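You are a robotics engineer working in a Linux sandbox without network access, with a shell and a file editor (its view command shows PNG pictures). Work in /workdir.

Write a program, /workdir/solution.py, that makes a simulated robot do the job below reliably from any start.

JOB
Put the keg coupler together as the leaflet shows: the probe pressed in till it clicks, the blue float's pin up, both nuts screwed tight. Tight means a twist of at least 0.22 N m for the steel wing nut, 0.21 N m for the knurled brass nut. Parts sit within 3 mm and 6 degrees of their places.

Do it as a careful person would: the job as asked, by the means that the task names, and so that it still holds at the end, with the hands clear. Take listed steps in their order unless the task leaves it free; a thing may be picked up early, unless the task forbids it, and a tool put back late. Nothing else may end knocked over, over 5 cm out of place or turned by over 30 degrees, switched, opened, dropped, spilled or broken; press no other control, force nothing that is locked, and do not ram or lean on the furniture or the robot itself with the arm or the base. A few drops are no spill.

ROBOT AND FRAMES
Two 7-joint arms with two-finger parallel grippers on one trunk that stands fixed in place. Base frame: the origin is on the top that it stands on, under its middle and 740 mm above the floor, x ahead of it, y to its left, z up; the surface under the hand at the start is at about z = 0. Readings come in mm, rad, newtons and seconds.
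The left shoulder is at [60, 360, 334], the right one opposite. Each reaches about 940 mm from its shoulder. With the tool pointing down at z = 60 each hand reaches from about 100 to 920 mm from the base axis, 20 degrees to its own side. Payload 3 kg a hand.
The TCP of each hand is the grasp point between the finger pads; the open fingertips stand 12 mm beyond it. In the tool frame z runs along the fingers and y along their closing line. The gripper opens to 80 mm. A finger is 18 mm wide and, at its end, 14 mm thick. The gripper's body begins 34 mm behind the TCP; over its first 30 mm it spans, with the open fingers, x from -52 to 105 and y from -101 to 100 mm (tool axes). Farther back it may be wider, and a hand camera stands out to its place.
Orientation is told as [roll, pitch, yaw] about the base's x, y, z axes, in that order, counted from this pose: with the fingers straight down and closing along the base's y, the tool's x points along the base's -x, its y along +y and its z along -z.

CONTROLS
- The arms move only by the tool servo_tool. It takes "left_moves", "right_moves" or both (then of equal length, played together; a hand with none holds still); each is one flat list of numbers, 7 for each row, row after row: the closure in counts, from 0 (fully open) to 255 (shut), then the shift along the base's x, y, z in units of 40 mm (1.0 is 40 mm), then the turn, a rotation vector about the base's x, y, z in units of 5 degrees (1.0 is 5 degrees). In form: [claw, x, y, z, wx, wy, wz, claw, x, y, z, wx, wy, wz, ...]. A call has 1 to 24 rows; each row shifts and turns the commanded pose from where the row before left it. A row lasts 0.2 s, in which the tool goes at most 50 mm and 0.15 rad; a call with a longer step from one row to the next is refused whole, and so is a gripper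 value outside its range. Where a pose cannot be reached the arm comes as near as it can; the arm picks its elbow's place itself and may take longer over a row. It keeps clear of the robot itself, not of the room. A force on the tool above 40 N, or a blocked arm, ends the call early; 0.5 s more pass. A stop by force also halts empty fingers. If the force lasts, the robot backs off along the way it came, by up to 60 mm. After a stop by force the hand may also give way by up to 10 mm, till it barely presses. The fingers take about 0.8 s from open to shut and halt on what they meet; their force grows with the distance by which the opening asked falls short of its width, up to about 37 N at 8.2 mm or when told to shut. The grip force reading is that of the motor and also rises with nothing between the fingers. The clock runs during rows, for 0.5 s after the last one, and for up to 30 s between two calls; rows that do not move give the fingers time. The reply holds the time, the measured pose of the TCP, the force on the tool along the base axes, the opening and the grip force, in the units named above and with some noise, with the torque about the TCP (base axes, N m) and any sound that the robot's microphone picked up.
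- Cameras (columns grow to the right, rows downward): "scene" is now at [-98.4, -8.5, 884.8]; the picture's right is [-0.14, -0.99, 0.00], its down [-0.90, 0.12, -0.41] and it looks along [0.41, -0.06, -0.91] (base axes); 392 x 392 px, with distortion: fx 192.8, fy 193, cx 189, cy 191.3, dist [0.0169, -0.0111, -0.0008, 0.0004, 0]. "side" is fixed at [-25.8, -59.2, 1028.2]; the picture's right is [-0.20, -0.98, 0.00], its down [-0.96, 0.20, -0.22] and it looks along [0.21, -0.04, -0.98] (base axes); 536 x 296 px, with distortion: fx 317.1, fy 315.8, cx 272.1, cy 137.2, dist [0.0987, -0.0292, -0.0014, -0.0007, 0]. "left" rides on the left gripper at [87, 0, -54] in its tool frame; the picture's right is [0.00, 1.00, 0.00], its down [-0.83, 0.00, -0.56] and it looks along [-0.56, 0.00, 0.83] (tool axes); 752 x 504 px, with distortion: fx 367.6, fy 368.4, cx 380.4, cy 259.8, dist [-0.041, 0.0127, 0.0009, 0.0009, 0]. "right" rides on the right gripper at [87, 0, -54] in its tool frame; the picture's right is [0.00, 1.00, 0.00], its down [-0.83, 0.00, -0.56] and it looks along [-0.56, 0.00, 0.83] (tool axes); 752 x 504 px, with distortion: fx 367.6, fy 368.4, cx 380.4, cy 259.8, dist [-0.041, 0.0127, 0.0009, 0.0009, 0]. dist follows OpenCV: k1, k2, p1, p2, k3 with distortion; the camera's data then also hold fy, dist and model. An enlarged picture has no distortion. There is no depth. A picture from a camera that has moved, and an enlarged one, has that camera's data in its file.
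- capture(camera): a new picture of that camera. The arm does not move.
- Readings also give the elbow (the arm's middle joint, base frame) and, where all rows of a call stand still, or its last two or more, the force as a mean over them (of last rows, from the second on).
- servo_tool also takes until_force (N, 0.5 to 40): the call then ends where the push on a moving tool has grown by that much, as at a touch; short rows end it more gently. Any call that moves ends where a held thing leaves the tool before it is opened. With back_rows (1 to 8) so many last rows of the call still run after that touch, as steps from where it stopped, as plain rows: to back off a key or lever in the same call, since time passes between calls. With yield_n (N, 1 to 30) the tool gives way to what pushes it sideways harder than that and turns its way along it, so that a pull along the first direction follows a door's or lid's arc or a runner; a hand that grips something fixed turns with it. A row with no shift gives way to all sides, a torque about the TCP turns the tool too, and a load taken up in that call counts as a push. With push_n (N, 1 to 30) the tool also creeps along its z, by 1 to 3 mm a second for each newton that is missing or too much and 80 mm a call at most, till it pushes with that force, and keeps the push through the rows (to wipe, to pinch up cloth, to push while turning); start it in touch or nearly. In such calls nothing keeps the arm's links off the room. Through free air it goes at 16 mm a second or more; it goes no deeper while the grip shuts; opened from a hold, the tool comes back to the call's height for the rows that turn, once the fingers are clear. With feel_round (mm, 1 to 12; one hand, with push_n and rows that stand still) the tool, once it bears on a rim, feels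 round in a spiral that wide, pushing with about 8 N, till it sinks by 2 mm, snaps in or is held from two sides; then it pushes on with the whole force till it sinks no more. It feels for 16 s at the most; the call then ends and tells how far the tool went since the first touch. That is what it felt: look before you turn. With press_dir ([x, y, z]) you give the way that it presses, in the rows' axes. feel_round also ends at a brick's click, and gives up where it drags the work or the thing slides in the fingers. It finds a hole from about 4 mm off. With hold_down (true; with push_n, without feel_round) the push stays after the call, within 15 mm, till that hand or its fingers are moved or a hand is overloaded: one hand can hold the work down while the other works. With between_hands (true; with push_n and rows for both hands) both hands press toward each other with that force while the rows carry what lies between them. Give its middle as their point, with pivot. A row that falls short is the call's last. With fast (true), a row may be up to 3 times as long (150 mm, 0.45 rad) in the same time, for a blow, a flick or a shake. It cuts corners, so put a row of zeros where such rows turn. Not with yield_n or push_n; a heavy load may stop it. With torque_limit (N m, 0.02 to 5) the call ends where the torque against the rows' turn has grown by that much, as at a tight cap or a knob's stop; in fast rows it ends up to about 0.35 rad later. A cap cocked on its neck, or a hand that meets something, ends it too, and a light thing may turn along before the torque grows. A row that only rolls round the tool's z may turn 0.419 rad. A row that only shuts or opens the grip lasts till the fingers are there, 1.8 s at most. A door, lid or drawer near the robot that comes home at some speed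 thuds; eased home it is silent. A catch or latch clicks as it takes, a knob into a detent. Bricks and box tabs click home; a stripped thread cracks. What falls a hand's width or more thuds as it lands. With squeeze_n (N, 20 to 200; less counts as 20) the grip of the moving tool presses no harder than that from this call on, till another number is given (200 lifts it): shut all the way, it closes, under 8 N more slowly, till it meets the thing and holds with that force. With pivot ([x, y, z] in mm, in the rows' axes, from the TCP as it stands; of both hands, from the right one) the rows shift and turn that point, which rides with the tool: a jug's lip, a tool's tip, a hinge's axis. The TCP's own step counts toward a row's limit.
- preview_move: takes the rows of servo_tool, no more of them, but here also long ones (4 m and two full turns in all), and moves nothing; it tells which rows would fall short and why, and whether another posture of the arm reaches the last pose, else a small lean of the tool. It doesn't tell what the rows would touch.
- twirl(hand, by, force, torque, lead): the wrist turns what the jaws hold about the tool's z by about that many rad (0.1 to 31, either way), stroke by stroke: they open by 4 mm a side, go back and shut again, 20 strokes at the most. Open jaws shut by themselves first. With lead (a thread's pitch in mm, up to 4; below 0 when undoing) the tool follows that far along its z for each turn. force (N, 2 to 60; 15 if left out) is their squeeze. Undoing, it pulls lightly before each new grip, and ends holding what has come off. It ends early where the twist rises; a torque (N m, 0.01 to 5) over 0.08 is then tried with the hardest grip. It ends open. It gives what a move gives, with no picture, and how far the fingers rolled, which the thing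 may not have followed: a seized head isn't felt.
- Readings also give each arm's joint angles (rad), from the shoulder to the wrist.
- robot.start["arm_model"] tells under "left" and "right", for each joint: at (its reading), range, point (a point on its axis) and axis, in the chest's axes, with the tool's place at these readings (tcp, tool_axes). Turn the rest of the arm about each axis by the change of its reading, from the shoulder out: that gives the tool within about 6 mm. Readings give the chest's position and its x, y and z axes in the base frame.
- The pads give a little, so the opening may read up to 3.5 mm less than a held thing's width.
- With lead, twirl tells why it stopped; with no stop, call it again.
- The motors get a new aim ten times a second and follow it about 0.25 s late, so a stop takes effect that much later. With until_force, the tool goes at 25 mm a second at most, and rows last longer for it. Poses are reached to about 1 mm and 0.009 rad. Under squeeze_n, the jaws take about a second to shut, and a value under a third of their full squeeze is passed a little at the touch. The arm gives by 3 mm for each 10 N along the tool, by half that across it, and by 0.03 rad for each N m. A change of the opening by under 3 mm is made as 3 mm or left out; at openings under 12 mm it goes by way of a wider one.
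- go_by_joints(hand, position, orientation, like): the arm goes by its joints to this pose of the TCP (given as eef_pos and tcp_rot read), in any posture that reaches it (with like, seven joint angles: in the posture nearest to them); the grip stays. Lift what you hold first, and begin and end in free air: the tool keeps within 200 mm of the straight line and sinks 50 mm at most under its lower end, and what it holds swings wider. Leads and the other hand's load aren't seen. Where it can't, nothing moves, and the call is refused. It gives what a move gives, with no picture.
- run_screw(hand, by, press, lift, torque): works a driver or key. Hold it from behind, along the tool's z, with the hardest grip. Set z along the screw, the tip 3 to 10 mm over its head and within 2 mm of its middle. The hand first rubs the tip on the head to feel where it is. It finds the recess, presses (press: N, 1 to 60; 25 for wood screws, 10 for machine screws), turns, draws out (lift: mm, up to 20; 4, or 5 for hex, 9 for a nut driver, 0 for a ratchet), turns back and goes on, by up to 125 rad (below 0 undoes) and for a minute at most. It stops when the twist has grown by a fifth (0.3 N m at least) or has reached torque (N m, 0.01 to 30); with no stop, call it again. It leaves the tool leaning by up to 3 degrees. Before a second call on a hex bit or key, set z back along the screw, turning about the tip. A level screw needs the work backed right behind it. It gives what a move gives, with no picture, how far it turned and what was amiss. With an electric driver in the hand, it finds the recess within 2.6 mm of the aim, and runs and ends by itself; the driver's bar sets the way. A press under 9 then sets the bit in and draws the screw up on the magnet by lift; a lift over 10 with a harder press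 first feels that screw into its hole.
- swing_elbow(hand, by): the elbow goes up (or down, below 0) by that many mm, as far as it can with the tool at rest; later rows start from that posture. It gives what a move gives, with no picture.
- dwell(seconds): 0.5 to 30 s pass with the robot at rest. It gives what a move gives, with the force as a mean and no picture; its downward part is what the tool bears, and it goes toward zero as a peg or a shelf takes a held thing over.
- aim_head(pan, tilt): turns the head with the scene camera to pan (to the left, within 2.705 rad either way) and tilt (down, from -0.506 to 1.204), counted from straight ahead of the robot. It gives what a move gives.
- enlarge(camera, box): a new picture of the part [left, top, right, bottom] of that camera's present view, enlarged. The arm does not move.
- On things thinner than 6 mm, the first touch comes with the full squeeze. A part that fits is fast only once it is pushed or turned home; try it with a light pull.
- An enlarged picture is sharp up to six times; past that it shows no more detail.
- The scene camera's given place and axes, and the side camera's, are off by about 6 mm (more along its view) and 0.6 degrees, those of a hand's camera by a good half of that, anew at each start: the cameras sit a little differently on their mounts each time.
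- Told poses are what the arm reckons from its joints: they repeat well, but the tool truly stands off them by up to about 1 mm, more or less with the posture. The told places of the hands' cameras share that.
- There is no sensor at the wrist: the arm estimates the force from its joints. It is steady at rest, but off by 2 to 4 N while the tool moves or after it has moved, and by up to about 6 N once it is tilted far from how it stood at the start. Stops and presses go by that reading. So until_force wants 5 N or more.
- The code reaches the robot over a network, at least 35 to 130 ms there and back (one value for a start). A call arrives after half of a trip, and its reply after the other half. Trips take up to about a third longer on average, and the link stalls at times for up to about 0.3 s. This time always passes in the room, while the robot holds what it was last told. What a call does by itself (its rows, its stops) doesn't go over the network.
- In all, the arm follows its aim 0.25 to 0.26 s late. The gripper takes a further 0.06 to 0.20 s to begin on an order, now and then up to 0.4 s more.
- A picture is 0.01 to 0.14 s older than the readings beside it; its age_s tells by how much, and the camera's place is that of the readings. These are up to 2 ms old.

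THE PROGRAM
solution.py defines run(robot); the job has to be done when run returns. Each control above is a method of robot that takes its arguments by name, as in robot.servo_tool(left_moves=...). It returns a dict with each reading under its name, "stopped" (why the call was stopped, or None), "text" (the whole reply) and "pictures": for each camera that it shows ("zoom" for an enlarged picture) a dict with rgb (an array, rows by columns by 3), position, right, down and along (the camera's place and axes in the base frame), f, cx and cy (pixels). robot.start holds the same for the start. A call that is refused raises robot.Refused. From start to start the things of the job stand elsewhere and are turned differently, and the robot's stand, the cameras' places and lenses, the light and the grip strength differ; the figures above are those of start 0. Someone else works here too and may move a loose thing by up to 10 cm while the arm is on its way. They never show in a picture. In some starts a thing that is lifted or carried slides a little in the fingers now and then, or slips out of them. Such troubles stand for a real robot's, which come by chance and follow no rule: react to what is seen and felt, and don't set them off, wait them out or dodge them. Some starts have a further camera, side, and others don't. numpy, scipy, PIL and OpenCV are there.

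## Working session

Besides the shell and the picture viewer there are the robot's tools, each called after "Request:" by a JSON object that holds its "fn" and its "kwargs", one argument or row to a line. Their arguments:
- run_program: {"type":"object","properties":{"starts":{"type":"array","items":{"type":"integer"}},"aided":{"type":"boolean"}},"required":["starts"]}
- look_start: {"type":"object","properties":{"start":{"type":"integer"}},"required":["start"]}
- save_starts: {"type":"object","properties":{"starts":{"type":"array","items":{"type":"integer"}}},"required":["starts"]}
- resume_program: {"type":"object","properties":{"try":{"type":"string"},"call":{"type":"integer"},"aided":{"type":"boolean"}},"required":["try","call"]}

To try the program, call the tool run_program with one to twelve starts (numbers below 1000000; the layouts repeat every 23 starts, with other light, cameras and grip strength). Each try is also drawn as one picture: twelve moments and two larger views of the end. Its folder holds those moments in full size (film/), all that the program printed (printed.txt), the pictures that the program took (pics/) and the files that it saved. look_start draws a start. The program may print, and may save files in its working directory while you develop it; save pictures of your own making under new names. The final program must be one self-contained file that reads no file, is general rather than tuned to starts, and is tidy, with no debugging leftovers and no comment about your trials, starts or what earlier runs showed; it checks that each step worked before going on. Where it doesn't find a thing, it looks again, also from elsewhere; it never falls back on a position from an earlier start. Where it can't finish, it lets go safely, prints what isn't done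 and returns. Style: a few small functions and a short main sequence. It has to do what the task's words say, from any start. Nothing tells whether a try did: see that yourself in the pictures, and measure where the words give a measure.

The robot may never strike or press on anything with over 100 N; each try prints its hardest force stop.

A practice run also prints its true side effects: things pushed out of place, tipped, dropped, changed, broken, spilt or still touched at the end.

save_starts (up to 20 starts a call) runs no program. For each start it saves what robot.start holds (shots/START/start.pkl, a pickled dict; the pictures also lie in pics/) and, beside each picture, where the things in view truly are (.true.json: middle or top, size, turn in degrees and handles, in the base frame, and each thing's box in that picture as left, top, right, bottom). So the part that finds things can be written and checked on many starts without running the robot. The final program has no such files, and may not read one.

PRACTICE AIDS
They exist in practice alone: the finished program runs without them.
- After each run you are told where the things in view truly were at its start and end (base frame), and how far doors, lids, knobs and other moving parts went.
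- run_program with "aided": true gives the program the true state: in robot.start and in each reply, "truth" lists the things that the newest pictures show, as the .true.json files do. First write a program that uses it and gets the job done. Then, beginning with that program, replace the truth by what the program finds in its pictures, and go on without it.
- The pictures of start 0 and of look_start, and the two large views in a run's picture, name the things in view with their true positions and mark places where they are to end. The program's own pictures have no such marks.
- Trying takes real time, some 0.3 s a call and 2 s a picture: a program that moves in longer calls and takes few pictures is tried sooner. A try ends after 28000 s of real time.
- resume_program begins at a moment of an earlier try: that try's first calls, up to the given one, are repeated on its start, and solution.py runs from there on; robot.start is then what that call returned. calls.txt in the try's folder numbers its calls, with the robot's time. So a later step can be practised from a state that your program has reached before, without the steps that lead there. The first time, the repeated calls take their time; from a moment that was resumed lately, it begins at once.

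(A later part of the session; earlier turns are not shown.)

```bash
cd /workdir/dev; cat p2b.py p3.py
```

```text
# ---------------------------------------------------------------- the things

GREY, BLACK = Colour(((0.06, 0.05),), 0.14), Colour(((0.04, 0.03),), 0.16, brightest=4.6)
BLUE, RED = Colour(((-0.2, -0.33),), 0.19), Colour(((0.9, 0.08),), 0.25)
BRASS = Colour(((0.25, 0.65), (0.47, 0.88)), 0.2, glare=0.6)    # the second hue is where it mirrors the wood


class Part(Shape):
    """A part to be fitted. It rests at one of its tilts, or upright in a holder with its foot at the socket height.

    Holds are the places on its axis where it can be gripped, as (height, width, cost); depth tells how far past the
    TCP such a place comes to lie. Once the part is fitted only its crown shows, from the sunk height up.
    """

    def __init__(self, name, profile, holds, depth, tilts, socket=None, sunk=0, soft=False, **looks):
        super().__init__(profile, **looks)
        self.name, self.holds, self.depth, self.tilts, self.socket, self.soft = name, holds, depth, tilts, socket, soft
        if sunk:
            self.crown = Shape(np.maximum(profile, [0, sunk]), colour=self.colour)

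    def bottom(self, T):
        return (self.solid(T) @ [0, 0, 1, -1]).min()

    def resting(self, tilt):
        """Poses on the table at this tilt, with the middle over the origin."""
        T = pose(rotation=turn([0, 1, 0], tilt))
        T = shifted(T, -self.middle(T) * [1, 1, 0] - self.bottom(T) * UP)
        count = 1 if self.round and tilt % 180 == 0 else 12 + int(self.length / 2.5)
        return [turned(T, yaw, 0 * UP) for yaw in np.arange(count) * 360 / count]


def box(x, y, z, middle=(0, 0)):
    return [(middle[0] + x * a, middle[1] + y * b, z) for a, b in ((1, 1), (-1, 1), (-1, -1), (1, -1), (1, 1))]


def circle(radius, centre):
    return spokes(np.linspace(0, 2 * np.pi, 25)) * radius + centre


def slab(low, high, radius):
    """Balls that fill a level rectangle."""
    inner = [np.linspace(a + radius, b - radius, int((b - a) / 7)) for a, b in zip(low[:2], high)]
    return np.pad(lattice(*inner, low[2:]), [(0, 0), (0, 1)], constant_values=radius)


def finger_covers(width):
    pad = corners([[-9, width / 2, -6.5], [9, width / 2 + 14.5, 11]])
    shank = np.vstack([corners([[-10, 8, -8], [10, 15, -6]]), corners([[-11, 22, -34], [11, 32, -34]])]) + [0, width / 2, 0]
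    return [part * [1, side, 1] for part in (pad, shank) for side in (1, -1)]


FINGER_EDGES = np.array([
    [[7, 0.5, 10.3], [7, 7.8, 10.52]], [[8.85, 9.49, 4], [8.85, 9.47, -6]], [[9.05, 14.22, 4], [8.95, 14.37, -6]],
    [[9.27, 17.15, -9.23], [10.4, 24.41, -21.76]], [[7.7, 8.04, -6.65], [-7.8, 8.04, -6.65]],
    [[-9.11, 8.85, -7.95], [-9.6, 12.62, -14.55]], [[-9, 0.42, -5.93], [-9, 7.21, -6.12]],
    [[-8.67, 0.02, -1.5], [-8.7, 0.08, -6]]])
PROBE = Part("steel probe",
             [(0, 8), (4, 8), (4, 0), (8.5, 0), (10, 1.5), (10, 56), (14, 56), (14, 62), (11, 62), (11.1, 83.4), (10.1, 84),
              (9.6, 82.8), (9.6, 81.7), (7, 81.7), (6.3, 80.8), (6.3, 60), (0, 60)],
             holds=[(73, 22, 0), (81, 22, 2), (59, 28, 3), (45, 20, 7), (33, 20, 8), (21, 20, 9), (9, 20, 10)],
             depth=3, tilts=(86, 0), sunk=56, rings=[(10.1, z) for z in (13, 15, 39, 41)], colour=GREY, step=1.2)
FLOAT = Part("blue float", [(0, 0), (4, 0), (5.7, 2.7), (5.7, 19), (3.2, 23.1), (3.2, 26), (0, 26)],
             holds=[(16, 11.4, 0), (8, 11.4, 9)], depth=5, tilts=(0, 90), colour=BLUE)
FLOAT.crown = Shape([(0, 29), (6.3, 29), (6.3, 31), (0, 31)], colour=BLUE)    # the probe's mouth, blue once the float is in
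SEAL = Part("black seal", [(5.3, 0), (9, 0), (9, 5), (5.3, 5), (4.5, 4.2), (4.5, 0.8), (5.3, 0)],
            holds=[(2.5, 18, 0)], depth=11.6, tilts=(0,), socket=25, soft=True, colour=BLACK,
            core=spokes(np.arange(24) * 2.4) * 7 + 4.5 * UP)
STEEL_TAIL = Part("steel hose tail",
                  [(3, 0), (4, 0), (4, 3.9), (9.8, 3.9), (9.8, 6.9), (4.4, 6.9), (4.4, 23), (5, 23), (4.1, 30), (5, 30),
                   (4.1, 37), (5, 37), (4.1, 44), (3, 44), (3, 0)],
                  holds=[(30, 10, 0), (38, 10, 2), (5, 19.6, 9)], depth=3, tilts=(98, 180), socket=21, sunk=3.9, colour=GREY)
WING_NUT = Part("steel wing nut",
                [(11.5, 0), (14, 0), (15, 0.8), (15, 16.5), (14, 17.5), (5.6, 17.5), (5.6, 14.8), (11.5, 14.8), (11.5, 0)],
                holds=[(11, 30, 0)], depth=7, tilts=(0, 180, 90),
                lines=[[(2.2 * b, y * a, z) for y, z in ((15.5, 16.5), (23.5, 20.5), (27, 20.5), (28.4, 18), (26.6, 6.3),
                                                         (22.3, 4.6), (15.5, 3))] for a in (1, -1) for b in (1, -1)],
                balls=[column([0, 17 * a, z], [0, 26 * a, z], 2.5, 4) for z in (7, 12, 18) for a in (1, -1)], colour=GREY)
VALVE = Part("red valve",
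             [(0, 0), (2.5, 0), (5.8, 7), (5.8, 15), (9.5, 15), (9.5, 20), (5.2, 20), (4.5, 19.4), (4.5, 13), (0, 13)],
             holds=[(17.5, 19, 0), (9, 11.6, 9)], depth=9, tilts=(0, 180, 65), sunk=15, soft=True, colour=RED,
             core=spokes(np.arange(24) * 2.4) * np.tile([[7.3], [7.3], [3]], (8, 1)) + np.outer([17.5, 17.5, 9] * 8, UP))
BRASS_TAIL = Part("brass hose tail",
                  [(2.6, 0), (4, 0), (4, 4), (9.8, 4), (9.8, 7), (4, 7), (4, 16.5), (4.6, 16.5), (3.7, 23.5), (4.6, 23.5),
                   (3.7, 30.5), (4.6, 30.5), (3.7, 37.5), (2.6, 37.5), (2.6, 0)],
                  holds=[(25, 9.2, 0), (32, 9.2, 2), (5, 19.6, 9)], depth=3, tilts=(100, 180), socket=21, sunk=4, colour=BRASS)
BRASS_NUT = Part("knurled brass nut",
                 [(12.7, 0), (14.5, 0), (15.5, 1), (15.5, 19), (14.5, 20), (5.2, 20), (5.2, 17), (11.7, 17), (11.7, 1), (12.7, 0)],
                 holds=[(12, 31, 0)], depth=7, tilts=(0, 180, 90), colour=BRASS)
PARTS = [PROBE, FLOAT, SEAL, STEEL_TAIL, WING_NUT, VALVE, BRASS_TAIL, BRASS_NUT]
BORE = Shape([(10.5, 74), (19, 74), (19, 94.3), (17.5, 96), (11.5, 96), (10.5, 94.6), (10.5, 74)], colour=GREY)
PORT = Shape([(6.3, 66), (12.6, 66), (12.6, 72), (10.8, 72), (10.8, 88.5), (10.2, 90), (7.4, 90), (6.3, 89), (6.3, 66)], colour=GREY)
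Seat = namedtuple("Seat", "socket base height home", defaults=(None,))    # heights of the foot: put in, and made fast
SEATS = {PROBE: Seat(BORE, BORE, 41.5, 40), FLOAT: Seat(BORE, PROBE, 90), SEAL: Seat(BORE, PROBE, 122),
         STEEL_TAIL: Seat(BORE, SEAL, 123), WING_NUT: Seat(BORE, STEEL_TAIL, 121, 115.5), VALVE: Seat(PORT, PORT, 75),
         BRASS_TAIL: Seat(PORT, VALVE, 91), BRASS_NUT: Seat(PORT, BRASS_TAIL, 87.5, 82)}
COUPLER = Shape([(0, 8), (33, 8), (33, 30), (19, 40), (19, 94.8), (17.8, 96), (11.6, 96), (10.5, 95), (10.5, 60), (0, 60)],
                lines=[box(58, 80, 8, (0, -4)), circle(10.2, (0, -60, 90)), circle(6.8, (0, -60, 90))],
                balls=[slab([-58, -84, 5], [58, 76, 5], 3), column([0, 45, 81], [0, 108, 74], 11.5, 6),
                       column([0, -20, 52], [0, -60, 52], 10, 6), column([0, -60, 52], [0, -60, 79], 12.5, 4),
                       column([-20, 0, 62], [-48, 0, 62], 11, 6),
                       *[column([x, 25, 78], end, 6, 5) for x in (-23, 23) for end in ([x, -13, 82], [0, 42, 81])]],
                colour=GREY, core=np.array(box(45, 65, 8)[:4] * 3), step=2)
HOLDERS = [Shape(lines=[box(75, 25, 14)], balls=[slab([-75, -25, 12], [75, 25, 12], 2), slab([-75, -25, 5], [75, 25, 5], 2)],
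                 colour=GREY, core=np.vstack([box(x, 16, 14)[:4] for x in (60, 35, 10)]), step=2) for _ in range(2)]
POST = Shape([(0, 0), (21, 0), (21, 300), (0, 300)], lines=[box(34, 35, 0)],
             balls=[column([0, 0, 0], [0, 0, 900], 25)], colour=GREY, step=4)
LEAFLET = Shape(lines=[[(56, -210, 265), (-93, -210, 1), (-93, 210, 1), (56, 210, 265)]],
                balls=[column([-83, y, 0], [66, y, 260], 14) for y in range(-200, 201, 20)],
                colour=GREY, core=lattice([-82], np.linspace(-190, 190, 12), [20]), step=5)

# ---------------------------------------------------------------- arms

CAMERA_MOUNT = pose([87, 0, -54], np.array([[0, 1, 0], [-0.8267, 0, -0.5626], [-0.5626, 0, 0.8267]]).T)
HAND_BOXES = np.array([                       # low and high corners in the tool frame
    [[-21, -103, -135], [21, 103, -34]],      # body
    [[-52, -17, -85], [-21, 17, -45]],        # box on its back
    [[70, -16, -84], [108, 16, -47]],         # camera
    [[21, -6, -100], [70, 6, -72]],           # camera arm
    [[-45, -45, -290], [45, 45, -98]],        # wrist
    [[-25, -92, -175], [25, 92, -135]]], float)
FINGER_BOXES = np.array([[[-9, -1, -12], [9, 16, 9.5]], [[-6.5, -1, 9], [6.5, 16, 12]],
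                         [[-11, 4, -34], [11, 27, -12]]], float)
MAST = np.vstack([column([0, 0, 70], [-170, 0, 850], 25, 25), column([-70, 0, 20], [0, 0, 20], 60, 35),
                  *[column([-30, y, 75], [58, y, 75], 22) for y in (-12, 12)]])
SIDE_WALL, BACK_WALL = 520, 700
PITCH = 1.81                                  # of both threads
PARKED = np.array([0, -0.9, 0, 2.1, 0, 1.95, -0.8])


def hand_boxes(width):
    finger = FINGER_BOXES + [0, width / 2, 0]
    return np.concatenate([finger, np.sort(finger * [1, -1, 1], axis=1), HAND_BOXES])


def box_gaps(boxes, balls):
    """The least gap between boxes and balls."""
    outside = np.maximum(np.maximum(boxes[:, 0] - balls[:, None, :3], balls[:, None, :3] - boxes[:, 1]), 0)
    return (np.sqrt(np.einsum("ijk,ijk->ij", outside, outside)) - balls[:, 3:]).min(initial=60)


def hand_gaps(tools, width, balls, load=()):
    """For each tool pose, the least gap between the hand with its load and the balls, the table or the wall."""
    boxes, gaps = np.array([*hand_boxes(width), *load]), []
    middle, half = boxes.mean(1), np.ptp(boxes, axis=1) / 2
    for T in tools:
        local = np.c_[(balls[:, :3] - T[:3, 3]) @ T[:3, :3], balls[:, 3]]
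        near = (np.abs(local[:, :3] - [28, 0, -115]) - local[:, 3:] < [140, 135, 225]).all(1)
        table = T[2, 3] + middle @ T[2, :3] - half @ np.abs(T[2, :3])
        wall = SIDE_WALL - T[1, 3] - middle @ T[1, :3] - half @ np.abs(T[1, :3])
        gaps.append(min(box_gaps(boxes, local[near]), wall.min(), table[6:].min(), 6 * table[:6].min() + 8))
    return np.array(gaps)


class Chain:
    """Kinematics of one arm, for many postures at once."""

    def __init__(self, model, chest):
        self.rest, self.axes = np.array(model["at"]), unit(np.array(model["axis"]))
        self.points = np.array(model["point"]) + chest
        self.low, self.high = (np.array(model["range"]) + [0.1, -0.1]).T
        axes = Rotation.from_matrix(np.array(model["tool_axes"]).T).as_matrix()
        self.tool = pose(np.array(model["tcp"]) + chest, axes)

    def forward(self, q):
        """Tool poses, and the joints' places and axes."""
        T, points, axes = np.tile(np.eye(4), (len(q), 1, 1)), [], []
        for point, axis, angle in zip(self.points, self.axes, (q - self.rest).T):
            points.append(T[:, :3, :3] @ point + T[:, :3, 3])
            axes.append(T[:, :3, :3] @ axis)
            T[:, :3, :3] = T[:, :3, :3] @ Rotation.from_rotvec(np.outer(angle, axis)).as_matrix()
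            T[:, :3, 3] = points[-1] - T[:, :3, :3] @ point
        return T @ self.tool, np.stack(points, 1), np.stack(axes, 1)

    def inverse(self, tools, q, steps=30):
        """Postures near q for these tool poses, and whether they reach them."""
        for _ in range(steps):
            T, points, axes = self.forward(q)
            spin = Rotation.from_matrix(tools[:, :3, :3] @ T[:, :3, :3].transpose(0, 2, 1)).as_rotvec()
            error = np.c_[(tools - T)[:, :3, 3] / 300, spin]
            J = np.concatenate([np.cross(axes, T[:, None, :3, 3] - points) / 300, axes], 2)
            J *= np.where((q <= self.low) | (q >= self.high), 0.3, 1.0)[..., None]
            step = (J @ np.linalg.solve(J.transpose(0, 2, 1) @ J + 0.002 * np.eye(6), error[..., None]))[..., 0]
            q = np.clip(q + step / np.maximum(1, 2 * np.abs(step).max(1, keepdims=True)), self.low, self.high)
        return q, np.linalg.norm(error, axis=1) < 0.004

    def strain(self, q):
        """A cost for postures near the joints' limits, or with a straight wrist or twisted arm."""
        room = np.minimum(q - self.low, self.high - q)
        return (np.maximum(0.4 - room, 0).sum(1) + np.maximum(0.4 - np.abs(q[:, 5]), 0)) * 3 + (q[:, [2, 4]] ** 2).sum(1) * 0.3

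    def links(self, q):
        """Balls that cover the arm from the shoulder to the wrist."""
        _, points, axes = self.forward(q)
        shoulder, upper, elbow, wrist, hand = (points[:, j] for j in (1, 2, 3, 5, 6))
        balls = [(shoulder + axes[:, 1] * s, 85) for s in (-65, 65)] + [(shoulder + (upper - shoulder) * t, 72) for t in (0.6, 1)]
        balls += [(elbow + axes[:, 3] * s, 65) for s in (-50, 50)]
        balls += [(elbow + (wrist - elbow) * t, 70) for t in (0.25, 0.5)]
        balls += [(elbow + (wrist - elbow) * t + axes[:, 5] * s, 52) for t in (0.75, 1.0) for s in (-65, 0, 65)]
        balls += [(hand, 50)]
        return np.stack([np.c_[centre, np.full(len(q), radius)] for centre, radius in balls], 1)

    def link_gaps(self, q, balls):
        links = self.links(q)[:, 2:]
        gaps = [(cdist(arm[:, :3], balls[:, :3]) - arm[:, 3:] - balls[:, 3]).min() for arm in links]
        walls = np.minimum([BACK_WALL, SIDE_WALL] - links[..., :2], links[..., 2:3]) - links[..., 3:]
        return np.minimum(gaps, walls.min((1, 2)))


class Hand:
    """One arm with its gripper and camera."""

    def __init__(self, robot, name):
        self.robot, self.name, self.side = robot, name, 1 if name == "left" else -1
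        self.chain = Chain(robot.start["arm_model"][name], np.array(robot.start["chest position"]))
        self.foot = column([60, 360 * self.side, 0], [60, 360 * self.side, 330], 103, 55)
        self.lens, self.mount = robot.start["pictures"].get(name), CAMERA_MOUNT
        self.opening, self.part, self.grip, self.bias, self.refuge, self.trail = 80, None, None, None, None, []
        self.read(robot.start)

    def read(self, reply):
        angles = Rotation.from_euler("xyz", reply[self.name + "_tcp_rot"]).as_matrix()
        self.tool = pose(reply[self.name + "_eef_pos"], angles @ pointing(0))
        self.q = np.array(reply[self.name + "_joint angles"])
        self.width, self.text = reply[self.name + "_width"], reply["text"]
        return reply["stopped"] or ""

    def holds(self):
        """Whether something may be between the fingers; their opening does not tell that of a soft part."""
        return self.width > self.opening + 3 or self.part is not None and self.part.soft

    def load(self):
        """The box round the held part, if there is one."""
        if self.part is None:
            return []
        balls = self.part.solid(self.grip)
        return [[(balls[:, :3] - balls[:, 3:]).min(0), (balls[:, :3] + balls[:, 3:]).max(0)]]

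    def body(self, q):
        """The whole arm in a posture as balls, for the other arm to keep clear of."""
        hand = apply(self.chain.forward(q[None])[0][0], [*lattice([0], [-70, 0, 70], [-20, -90]), [80, 0, -65]])
        return np.vstack([self.foot, self.chain.links(q[None])[0], np.c_[hand, np.full(len(hand), 55)]])

    def move(self, shift=0 * UP, spin=0 * UP, step=30, rests=0, **limits):
        """Shifts and turns (a vector in degrees) in rows of at most step mm, then rests; tells what stopped it."""
        claw, most = 255 * (1 - self.opening / 80), 20 if limits.get("fast") else 7
        count = int(min(24 - rests, np.ceil(max(np.linalg.norm(shift) / step, np.linalg.norm(spin) / most))))
        rows = [claw, *shift / 40 / max(count, 1), *spin / 5 / max(count, 1)] * count + [claw, 0, 0, 0, 0, 0, 0] * rests
        stopped = self.read(self.robot.servo_tool(**{self.name + "_moves": [float(v) for v in rows or [claw] + [0] * 6]}, **limits))
        expected = not count or "until_force" in limits or "torque_limit" in limits
        if stopped and ("left the tool" in stopped or not expected):
            raise Trouble(stopped)
        return stopped

    def servo(self, target, **options):
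        """Moves straight from the measured pose to a target."""
        spin = Rotation.from_matrix(target[:3, :3] @ self.tool[:3, :3].T).as_rotvec(degrees=True)
        return self.move(target[:3, 3] - self.tool[:3, 3], spin, **options)

    def screw(self, degrees, **options):
        """Turns clockwise about the vertical and sinks by as much as a nut does."""
        return self.move(-degrees / 360 * PITCH * UP, -degrees * UP, **options)

    def withdraw(self):
        """Leaves a narrow place the way the hand came in."""
        if self.refuge is not None and np.linalg.norm(self.refuge - self.tool[:3, 3]) > 4:
            self.servo(pose(self.refuge, self.tool[:3, :3]), step=10, rests=1)

    def open(self, width):
        self.opening = width
        if all(self.move(rests=2) for _ in range(3)):
            raise Trouble("the fingers are blocked")

    def picture(self, box=None):
        if box is None:
            return self.robot.capture(camera=self.name)["pictures"][self.name]
        return self.robot.enlarge(camera=self.name, box=[int(v) for v in box])["pictures"]["zoom"]

    def look(self, point=None, radius=0):
        """A view from the hand: the whole picture, or an enlarged one of a ball round a point."""
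        camera, box, lens = self.tool @ self.mount, None, self.lens
        if point is not None:
            x, y, z = apply(np.linalg.inv(camera), point)
            half = np.clip(1.1 * lens["f"] * radius / z, 42, 250) * np.array([1.5, 1])
            centre = np.clip([lens["cx"] + lens["f"] * x / z, lens["cy"] + lens["f"] * y / z], half, [752, 504] - half)
            box = [*centre - half, *centre + half]
        return View(self.picture(box), camera, [apply(self.tool, cover) for cover in finger_covers(self.width)])

    def calibrate(self):
        """Finds how the camera really sits on the hand, from the edges of the open fingers."""
        views = [View(self.picture(box), CAMERA_MOUNT) for box in ([20, 336, 271, 504], [490, 336, 741, 504])]
        finger = FINGER_EDGES + [0, self.width / 2, 0]
        fingers, across = Shape(lines=[*finger, *finger * [1, -1, 1]], step=0.7), np.arange(-8, 8.1, 0.5)
        starts = [pose(CAMERA_MOUNT[:3, 2] * along) for along in np.arange(-9, 9.1, 1.5)]
        starts = search(fingers, starts, lattice(across, across, [0]) @ CAMERA_MOUNT[:3, :3].T, views, 0.5)
        T, score = best_fit(fingers, starts[:3], views, np.diag([3, 3, 3, 0.005, 0.005, 0.005]))
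        if score > 0.6:
            self.mount = np.linalg.inv(T) @ CAMERA_MOUNT

    def postures(self, tools, balls):
        """For each tool pose the best posture and its cost, which is infinite where there is none."""
        shoulders = (0.5, 0.2, 0), (0, 0.2, 0.7), (1.1, 0.2, -0.6), (0, -0.5, 0.8), (0.9, -0.6, 0), (0.3, -0.9, 1.2)
        seeds = [[*shoulder, 2.3, 0, 1.0, roll] for shoulder in shoulders for roll in (-2.2, 0.6)]
        q, reached = self.chain.inverse(np.repeat(tools, len(seeds), 0), np.tile(seeds, (len(tools), 1)))
        gaps = np.full(len(q), -1.0)
        if reached.any():
            gaps[reached] = self.chain.link_gaps(q[reached], balls)
        cost = self.chain.strain(q) + np.maximum(60 - gaps, 0) / 12 + np.linalg.norm(q - self.q, axis=1) / 4
        cost = np.where(gaps > 5, cost, np.inf).reshape(len(tools), -1)
        return q.reshape(len(tools), -1, 7)[np.arange(len(tools)), cost.argmin(1)], cost.min(1)

    def route(self, start, goal, balls, direct):
        """Postures that lead to the goal through free air; ways are grown from both ends till two meet.

        The longer the search takes, the wider it spreads and the less room it asks for. The last resort is to go back
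        along the previous route first.
        """
        def gaps(q):
            tools = self.chain.forward(q)[0]
            return np.minimum(hand_gaps(tools, self.width, around, load), self.chain.link_gaps(q, balls)), tools[:, 2, 3]

        def free(a, b, spread):
            for count in (4, 2 + int(np.abs(b - a).max() * 20)):
                q = np.linspace(a, b, count)
                room, heights = gaps(q)
                needed = (end_gaps - 1 + 40 * np.abs(q[:, None] - ends).max(2)).min(1, initial=35 - 25 * spread)
                if (room < needed).any() or heights.min() < low or heights.max() > high + 700 * spread:
                    return False
            return True

        around, ends, load = np.vstack([balls, self.foot]), np.array([start, goal]), self.load()
        (end_gaps, end_heights), trees = gaps(ends), ([[start]], [[goal]])
        low, high = end_heights.min() - 10, end_heights.max()
        if direct and free(*ends, 0.2):
            return [goal]
        for spread in np.linspace(0.15, 0.9, 900):
            via = start + (goal - start) * RANDOM.random() + spread * RANDOM.normal(size=7)
            via, met = np.clip(via, self.chain.low, self.chain.high), []
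            for tree in trees:
                way = min(tree, key=lambda way: np.linalg.norm(way[-1] - via) + len(way) / 2)
                if free(way[-1], via, spread):
                    tree.append(way + [via])
                    met.append(way)
            if len(met) == 2:
                return [*met[0][1:], via, *met[1][::-1]]
        if start is self.q and self.trail and all(free(a, b, 1.3) for a, b in zip([start, *self.trail], self.trail)):
            return self.trail + self.route(self.trail[-1], goal, balls, direct)
        raise Trouble("no free way for the %s arm" % self.name)

    def travel(self, target, goal, balls):
        """Goes by the joints to a tool pose in the given posture, by another route where the robot refuses one."""
        for refusals in range(5):
            stops, self.refuge = [self.q], None
            for q in self.route(self.q, goal, balls, direct=not refusals):
                stops += list(np.linspace(stops[-1], q, 2 + int(np.abs(q - stops[-1])[:6].max() / 0.9))[1:])
            try:
                for q, T in zip(stops[1:], [*self.chain.forward(np.array(stops))[0][1:-1], target]):
                    angles = Rotation.from_matrix(T[:3, :3] @ pointing(0).T).as_euler("xyz")
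                    if self.read(self.robot.go_by_joints(hand=self.name, position=T[:3, 3].tolist(),
                                                         orientation=angles.tolist(), like=q.tolist())):
                        raise Trouble("the %s arm was stopped on its way" % self.name)
            except self.robot.Refused:
                continue
            self.refuge, self.trail = target[:3, 3], stops[-2::-1]
            return
        raise Trouble("the robot finds no way for the %s arm" % self.name)
```

```bash
cd /workdir/dev; cat p4.py
```

```text
# ---------------------------------------------------------------- the bench

Way = namedtuple("Way", "cost tools width thickness turn", defaults=(0, 0))
OUTLOOKS = (40, 150, 60), (300, 300, 34), (430, 140, 25)    # the point looked at, and the hand's pitch
FAINT, CLEAR = 0.3, 0.42                                    # scores of a part that may be there, and that is
LEAN_COST = [-1, -0.6, -0.05, 0.05, 0.95, 1], [40, 14, 10, 3, 2, 0]    # by the cosine of the angle between fingers and part


def aimed(point, distance, rotation):
    """The tool pose from which the camera looks at a point."""
    camera = pose(rotation=rotation) @ CAMERA_MOUNT
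    return pose(point - camera[:3, 2] * distance - camera[:3, 3], rotation)


class Bench:
    """Both hands, and where the things are."""

    def __init__(self, robot):
        self.robot, self.hands = robot, [Hand(robot, "left"), Hand(robot, "right")]
        self.places, self.delivered, self.fitted, self.failed, self.way = {}, set(), set(), [], None
        self.offsets = cycle([(0, 0), (70, -30), (-60, 60), (80, 80), (-60, -30)])

    def other(self, hand):
        return self.hands[hand is self.hands[0]]

    def things(self, *without):
        return np.vstack([MAST, *(shape.solid(T) for shape, T in self.places.items() if shape not in without)])

    def plan(self, hands, ways, *without):
        """Of these ways the best that one of the hands can go: the cost, hand, way and first posture."""
        things, ways, best = self.things(*without), sorted(ways, key=lambda way: way.cost), (np.inf, None, None, None)
        fixed = np.vstack([things, *(hand.foot for hand in self.hands)])
        for batch in (ways[k:k + 40] for k in range(0, len(ways), 40)):
            batch = [way for way in batch if way.cost + 4 < best[0] and hand_gaps(way.tools[-1:], way.width, fixed) > 0.5]
            for hand in hands if batch else ():
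                tools, room = np.array([way.tools for way in batch]), np.vstack([things, self.other(hand).body(PARKED)])
                gaps = np.array([hand_gaps(way.tools, way.width, np.vstack([room, hand.foot])) for way in batch])
                first, costs = hand.postures(tools[:, 0], room)
                q = first
                costs += [way.cost for way in batch] + np.maximum(25 - gaps[:, 0], 0) / 5
                costs += np.interp(gaps.min(1), [0.5, 1, 3, 6, 15], [99, 12, 5, 2, 0])
                for failed in self.failed:
                    costs += 6 * np.exp(-(((tools[:, -1] - failed) * [3, 3, 3, 0.05]) ** 2).sum((1, 2)))
                for later in tools[:, 1:].transpose(1, 0, 2, 3):
                    q, reached = hand.chain.inverse(later, q, 10)
                    costs += np.where(reached & (hand.chain.link_gaps(q, room) > 3), hand.chain.strain(q) / 4, np.inf)
                if costs.min() < min(best[0], 99):
                    best = costs.min(), hand, batch[costs.argmin()], first[costs.argmin()]
        return best

    def go(self, hand, target, posture=None):
        balls = np.vstack([self.things(), self.other(hand).body(self.other(hand).q)])
        if posture is None:
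            (posture,), (cost,) = hand.postures(target[None], balls)
            if cost == np.inf:
                raise Trouble("the %s arm has no posture for a pose" % hand.name)
        hand.travel(target, posture, balls)

    def park(self, hand):
        if np.abs(hand.q - PARKED).max() > 0.15:
            self.go(hand, hand.chain.forward(PARKED[None])[0][0], PARKED)

    def approach(self, plan):
        """Brings the planned hand to the beginning of its way."""
        _, hand, way, posture = plan
        if hand is None:
            raise Trouble("there is no room for a hand")
        self.way = way
        self.park(self.other(hand))
        if hand.part is None:
            hand.open(way.width)
        self.go(hand, way.tools[0], posture)
        hand.servo(way.tools[0], rests=1)
        return hand, way

    def prepare(self):
        for hand in self.hands:
            x, y, z = hand.tool[:3, 3]
            if x > 500 and y * hand.side > 50:
                hand.servo(shifted(hand.tool, [0, 70 * hand.side, max(0, 340 - z)]))
            hand.servo(pose([330, hand.tool[1, 3], 370], pointing(0)), step=45)

    def look_from(self, x, y, pitch):
        """A view from each hand of its own side of the table."""
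        for hand in self.hands:
            self.go(hand, aimed([x, y * hand.side, 0], 420, pointing(0, pitch)))
            if hand.mount is CAMERA_MOUNT:
                hand.calibrate()
        if any(hand.mount is CAMERA_MOUNT for hand in self.hands):
            raise Trouble("a camera does not show its fingers clearly")
        return [hand.look() for hand in self.hands]

    def survey(self, wanted):
        """Finds what is missing, from another place each time; for the wanted part it also looks further out."""
        x, y = next(self.offsets)
        for hand in sorted(self.hands, key=lambda hand: hand.side * hand.tool[1, 3]):
            hand.open(80)
            self.go(hand, pose([330, (170 + y) * hand.side, 370], pointing(0)))
        pictures = [(hand, hand.tool, hand.picture()) for hand in self.hands]
        views = self.look_from(260 + x, 150 + y, 34)
        views[:0] = [View(picture, tool @ hand.mount, [apply(tool, cover) for cover in finger_covers(80)])
                     for hand, tool, picture in pictures]
        self.find_fixtures(Overview(views, (-20, -430), (620, 400), 2.5))
        overview = Overview(views)
        scores = {part: self.find_part(part, overview, FAINT if part is wanted else CLEAR)
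                  for part in PARTS if part not in self.places and part not in self.fitted or part is wanted}
        for outlook in OUTLOOKS:
            if scores[wanted] < CLEAR:
                scores[wanted] = self.find_part(wanted, Overview(self.look_from(*outlook)), scores[wanted])
        if BORE not in self.places:
            self.find_sockets()
        if wanted not in self.places:
            raise Trouble("it is nowhere to be seen")

    def find_fixtures(self, overview):
        def settle(shape, guesses):
            self.places[shape] = best_fit(shape, guesses, overview.views, np.diag([5, 5, 0.5, 0, 0, 0.1]), 4)[0]

        def rests(yaws, x=0):
            return [pose([x, 0, 0], turn(UP, yaw)) for yaw in yaws]

        behind = lattice(np.arange(-150, 151, 7), np.arange(-400, 401, 7), [0])
        settle(LEAFLET, search(LEAFLET, rests(range(-24, 25, 2), 560), behind, overview.views[:2], 7)[:8])
        if COUPLER not in self.places:
            settle(POST, search(POST, rests([0], 560), behind, overview.views[:2], 7))
            settle(COUPLER, overview.guesses(COUPLER, rests(range(0, 360, 4)), 5))
        free = True
        for holder in HOLDERS:
            settle(holder, overview.guesses(holder, rests(range(0, 180, 4)), 5, free))
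            free = overview.outside(self.places[holder], 95, 45)

    def guesses(self, part, overview):
        """Groups of poses at which a part may be, the likeliest group first."""
        places = self.places
        if part.socket:
            yield [places[holder] @ pose([x, 0, part.socket]) for holder in HOLDERS for x in (-50, 0, 50)]
        free = overview.outside(places[LEAFLET], 105, 215) & overview.outside(places[POST], 42, 42)
        for x, y in [(60, 86), (30, 125)] if part.colour is GREY else [(30, 30)]:
            free &= overview.outside(places[COUPLER], x, y)
        for holder in HOLDERS:
            free &= overview.outside(places[holder], 78, 28)
        for x, y, radius in (0, 0, 65), (60, 360, 140), (60, -360, 140):
            free &= overview.away([x, y], radius)
        for other in set(PARTS) & set(places) - {part}:
            free &= overview.away(other.middle(places[other]), other.radius)
        for tilt in part.tilts:
            yield overview.guesses(part, part.resting(tilt), 4 + int(part.length / 10), free)
        rest = part.resting(part.tilts[0])[0]
        yield [places[COUPLER] @ shifted(rest, p) for p in lattice([-60, -30, 30, 60], np.arange(-75, 76, 30), [0])]

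    def floor(self, point):
        """The height of what a thing rests on at this point: the coupler's plate or the table."""
        return 8.0 * (np.abs(apply(np.linalg.inv(self.places[COUPLER]), point)[:2] - [0, -4]) < [58, 80]).all()

    def find_part(self, part, overview, best):
        """Takes enlarged pictures of the likely places till one shows the part clearly; gives the best score."""
        span = 6 + part.length / 7
        for guesses in self.guesses(part, overview):
            found = [locate(part, shifted(T, self.floor(part.middle(T)) * UP), overview.views, span) for T in guesses]
            for T, _ in sorted(found, key=lambda found: -found[1])[:3]:
                shown = [view.shows(apply(T, part.core)).mean() - np.linalg.norm(view.eye - T[:3, 3]) / 1000
                         for view in overview.views[-2:]]
                view = self.hands[np.argmax(shown)].look(part.middle(T), part.size + 4 + span)
                spot = np.r_[part.middle(T)[:2], self.floor(part.middle(T))]
                others = [shifted(part.resting(tilt)[0], spot) for tilt in part.tilts if abs(tilt - tilt_of(T)) > 10]
                for T, score in [locate(part, T, [view], span / 2), *(locate(part, T, [view], span) for T in others)]:
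                    score *= 0.75 if part.colour is GREY and spot[2] else 1    # grey on the grey plate tells less
                    if score > best:
                        self.places[part], best = T, score
                if best > CLEAR:
                    return best
        return best

    def ways_to_take(self, part, scatter=0):
        """Ways to come down on a part and grip it; a lying part may be gripped askew, which turns it unless it is soft.

        A wing nut that has to be turned is best taken by its wing tips; lying with one wing up, by its two faces.
        """
        T, ways = self.places[part], []
        upright = abs(T[2, 2]) > 0.95
        along = heading(T, 0 if upright else 2)
        if upright:
            grips = [*product(range(0, 360, 9), [0], part.holds)]
        elif part.round:
            grips = [*product([0, 180], [0, 15, -15] + [30, -30] * (not part.soft), part.holds)]
        else:
            grips = [*product([90, 270], [0], [(part.length / 2, part.length, 10)])]
        if not part.round and T[2, 2] < 0.95 and abs(T[2, 1]) < 0.2:
            grips += product([0, 180], [0], [(15, 57, -12)])
        for (yaw, skew, (height, thickness, cost)), pitch in product(grips, range(-60, 61, 10)):
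            swing, lean, aside, back = scatter * RANDOM.uniform([-5, -5, -4, 0], [5, 5, 4, 2])
            point, skew = apply(T, height * UP), skew + swing * (not upright)
            tool = pose(point, pointing(along + yaw + skew + swing * upright, pitch + lean)) @ pose([aside, 0, -part.depth - back])
            rise = max(self.floor(point) + 1.5 - apply(tool, lattice([-7.5, 7.5], [0], [12]))[:, 2].min(), 0)
            tool = shifted(tool, rise * UP)
            twist = 0 if part.soft else skew
            grip = np.linalg.inv(tool) @ turned(T, twist, point)
            cost += np.interp(-grip[2, 2], *LEAN_COST) - min(grip[0, 2], 0) * 2 + abs(pitch) / 30
            cost += abs(skew) / 6 + max(abs(skew) - 15, 0) * abs(height - part.centre[2]) / 20
            cost += (rise + abs(aside)) / 2 + back + 0.3 * RANDOM.random()
            if rise < 7 and box_gaps(hand_boxes(thickness + 4), part.solid(grip)) > 0:
                tools = [tool @ pose(-distance * UP) for distance in (55, 25, 0)]
                ways += [Way(cost + 14 / spare, tools, thickness + spare + abs(skew) / 2, thickness, twist)
                         for spare in ((7, 4) if scatter else (14, 7))]
        return ways

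    def plan_to_take(self, part):
        plan = self.plan(self.hands, self.ways_to_take(part), part)
        if plan[0] > 13:
            ways = [way for _ in range(8) for way in self.ways_to_take(part, 1)]
            plan = min(plan, self.plan(self.hands, ways, part), key=lambda plan: plan[0])
        return plan

    def ways_to_put(self, hand, seat):
        """Ways to lower the held part into its seat as far as the fingers allow, if that is far enough to guide it."""
        part, base = hand.part, SEATS[hand.part].base
        tools = [seat @ pose(rotation=turn(UP, yaw)) @ np.linalg.inv(hand.grip) for yaw in range(0, 360, 10)]
        entry, balls = self.places[base][2, 3] + base.length - seat[2, 3], base.solid(self.places[base])
        for short in np.arange(0, max(entry - part.length / 5, 3), 0.5):
            if hand_gaps([shifted(tools[0], short * UP)], hand.width + 2, balls) > 0:
                rises = entry + (20 if part is PROBE else 40), (entry + short) / 2 + 6, short + 3
                return [Way(0.3 * RANDOM.random(), [shifted(tool, up * UP) for up in rises], hand.width + 10) for tool in tools]
        return []

    def ways_to_lay(self, hand):
        """Ways to let the held part go low over a free spot, as near as can be to a tilt from which it can be fitted."""
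        part, things, ways = hand.part, self.things(), []
        spots = lattice(np.arange(200, 441, 20), np.arange(-240, 241, 20), [0])
        room = (cdist(spots[:, :2], things[:, :2]) - things[:, 3]).min(1)
        far = np.linalg.norm(spots - [330, 100 * hand.side, 0], axis=1)
        spots = spots[np.argsort(far / 10 - np.minimum(room, 120))[:3]]
        body = np.vstack([corners(box) for box in hand_boxes(hand.width + 14)])
        for axis, lean in product(np.eye(3)[:2], range(-84, 85, 3)):
            tool = pose(rotation=turn(axis, lean) @ pointing(0))
            T, heights = tool @ hand.grip, apply(tool, body)[:, 2]
            lowest = min(part.bottom(T) - 0.5, heights[:48].min() + 1, heights[48:].min() - 5)
            error = min(abs(tilt_of(T) - tilt) + 2 * k for k, tilt in enumerate(part.tilts) if tilt < 180)
            error += 0 if part.round else 60 * abs(T[2, 1])
            cost, drop = error / 2 + 20 * (error > 50), part.bottom(T) - lowest
            for spot, yaw in product(spots, range(0, 360, 20) if drop < 40 else ()):
                low = pose(spot - lowest * UP, turn(UP, yaw)) @ shifted(tool, -part.middle(T) * [1, 1, 0])
                ways.append(Way(cost + drop / 4 + 0.3 * RANDOM.random(), [shifted(low, 50 * UP), low], hand.width + 14))
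        return ways

    def examine(self, hand, shape, T, margin):
        """Views of a thing from where the hand is and, where there is room, from there with the wrist turned."""
        start, balls, target = hand.tool, np.vstack([self.things(), hand.foot]), (shape.middle(T), shape.size + margin)
        views = [hand.look(*target)]
        for degrees in np.array([70, -70, 45, -45]) * -np.sign(hand.q[6] + 0.8):
            sweep = [start @ pose(rotation=turn(-UP, part * degrees)) for part in (0.3, 0.7, 1)]
            reachable = hand.chain.low[6] < hand.q[6] + np.radians(degrees) < hand.chain.high[6]
            if reachable and hand_gaps(sweep, hand.width, balls, hand.load()).min() > 8:
                hand.servo(sweep[-1], rests=1)
                views.append(hand.look(*target))
                hand.servo(start, rests=1)
                break
        return views

    def inspect(self, shape, T):
        """Views of a thing on the coupler, from an empty hand right above it."""
        above = [*T[:2, 3], max(T[2, 3] + shape.length + 35, 155)]
        hand, _ = self.approach(self.plan(self.hands, [Way(0, [pose(above, pointing(yaw))], 50) for yaw in range(0, 360, 20)]))
        return self.examine(hand, shape, T, 8)

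    def find_sockets(self):
        """Measures the coupler's two openings from near by."""
        for socket, y in ((PORT, -60), (BORE, 0)):
            guess = self.places[COUPLER] @ pose([0, y, 0])
            T, score = locate(socket, guess, self.inspect(socket, guess), 6)
            if score < 0.2:
                del self.places[COUPLER]
                raise Trouble("the coupler is not where it seemed to be")
            self.places[socket] = pose([*socket.middle(T)[:2], 0])
        x, y = self.places[BORE][:2, 3] - self.places[PORT][:2, 3]
        self.places[COUPLER] = self.places[BORE] @ pose(rotation=turn(UP, np.degrees(np.arctan2(-x, y))))
```

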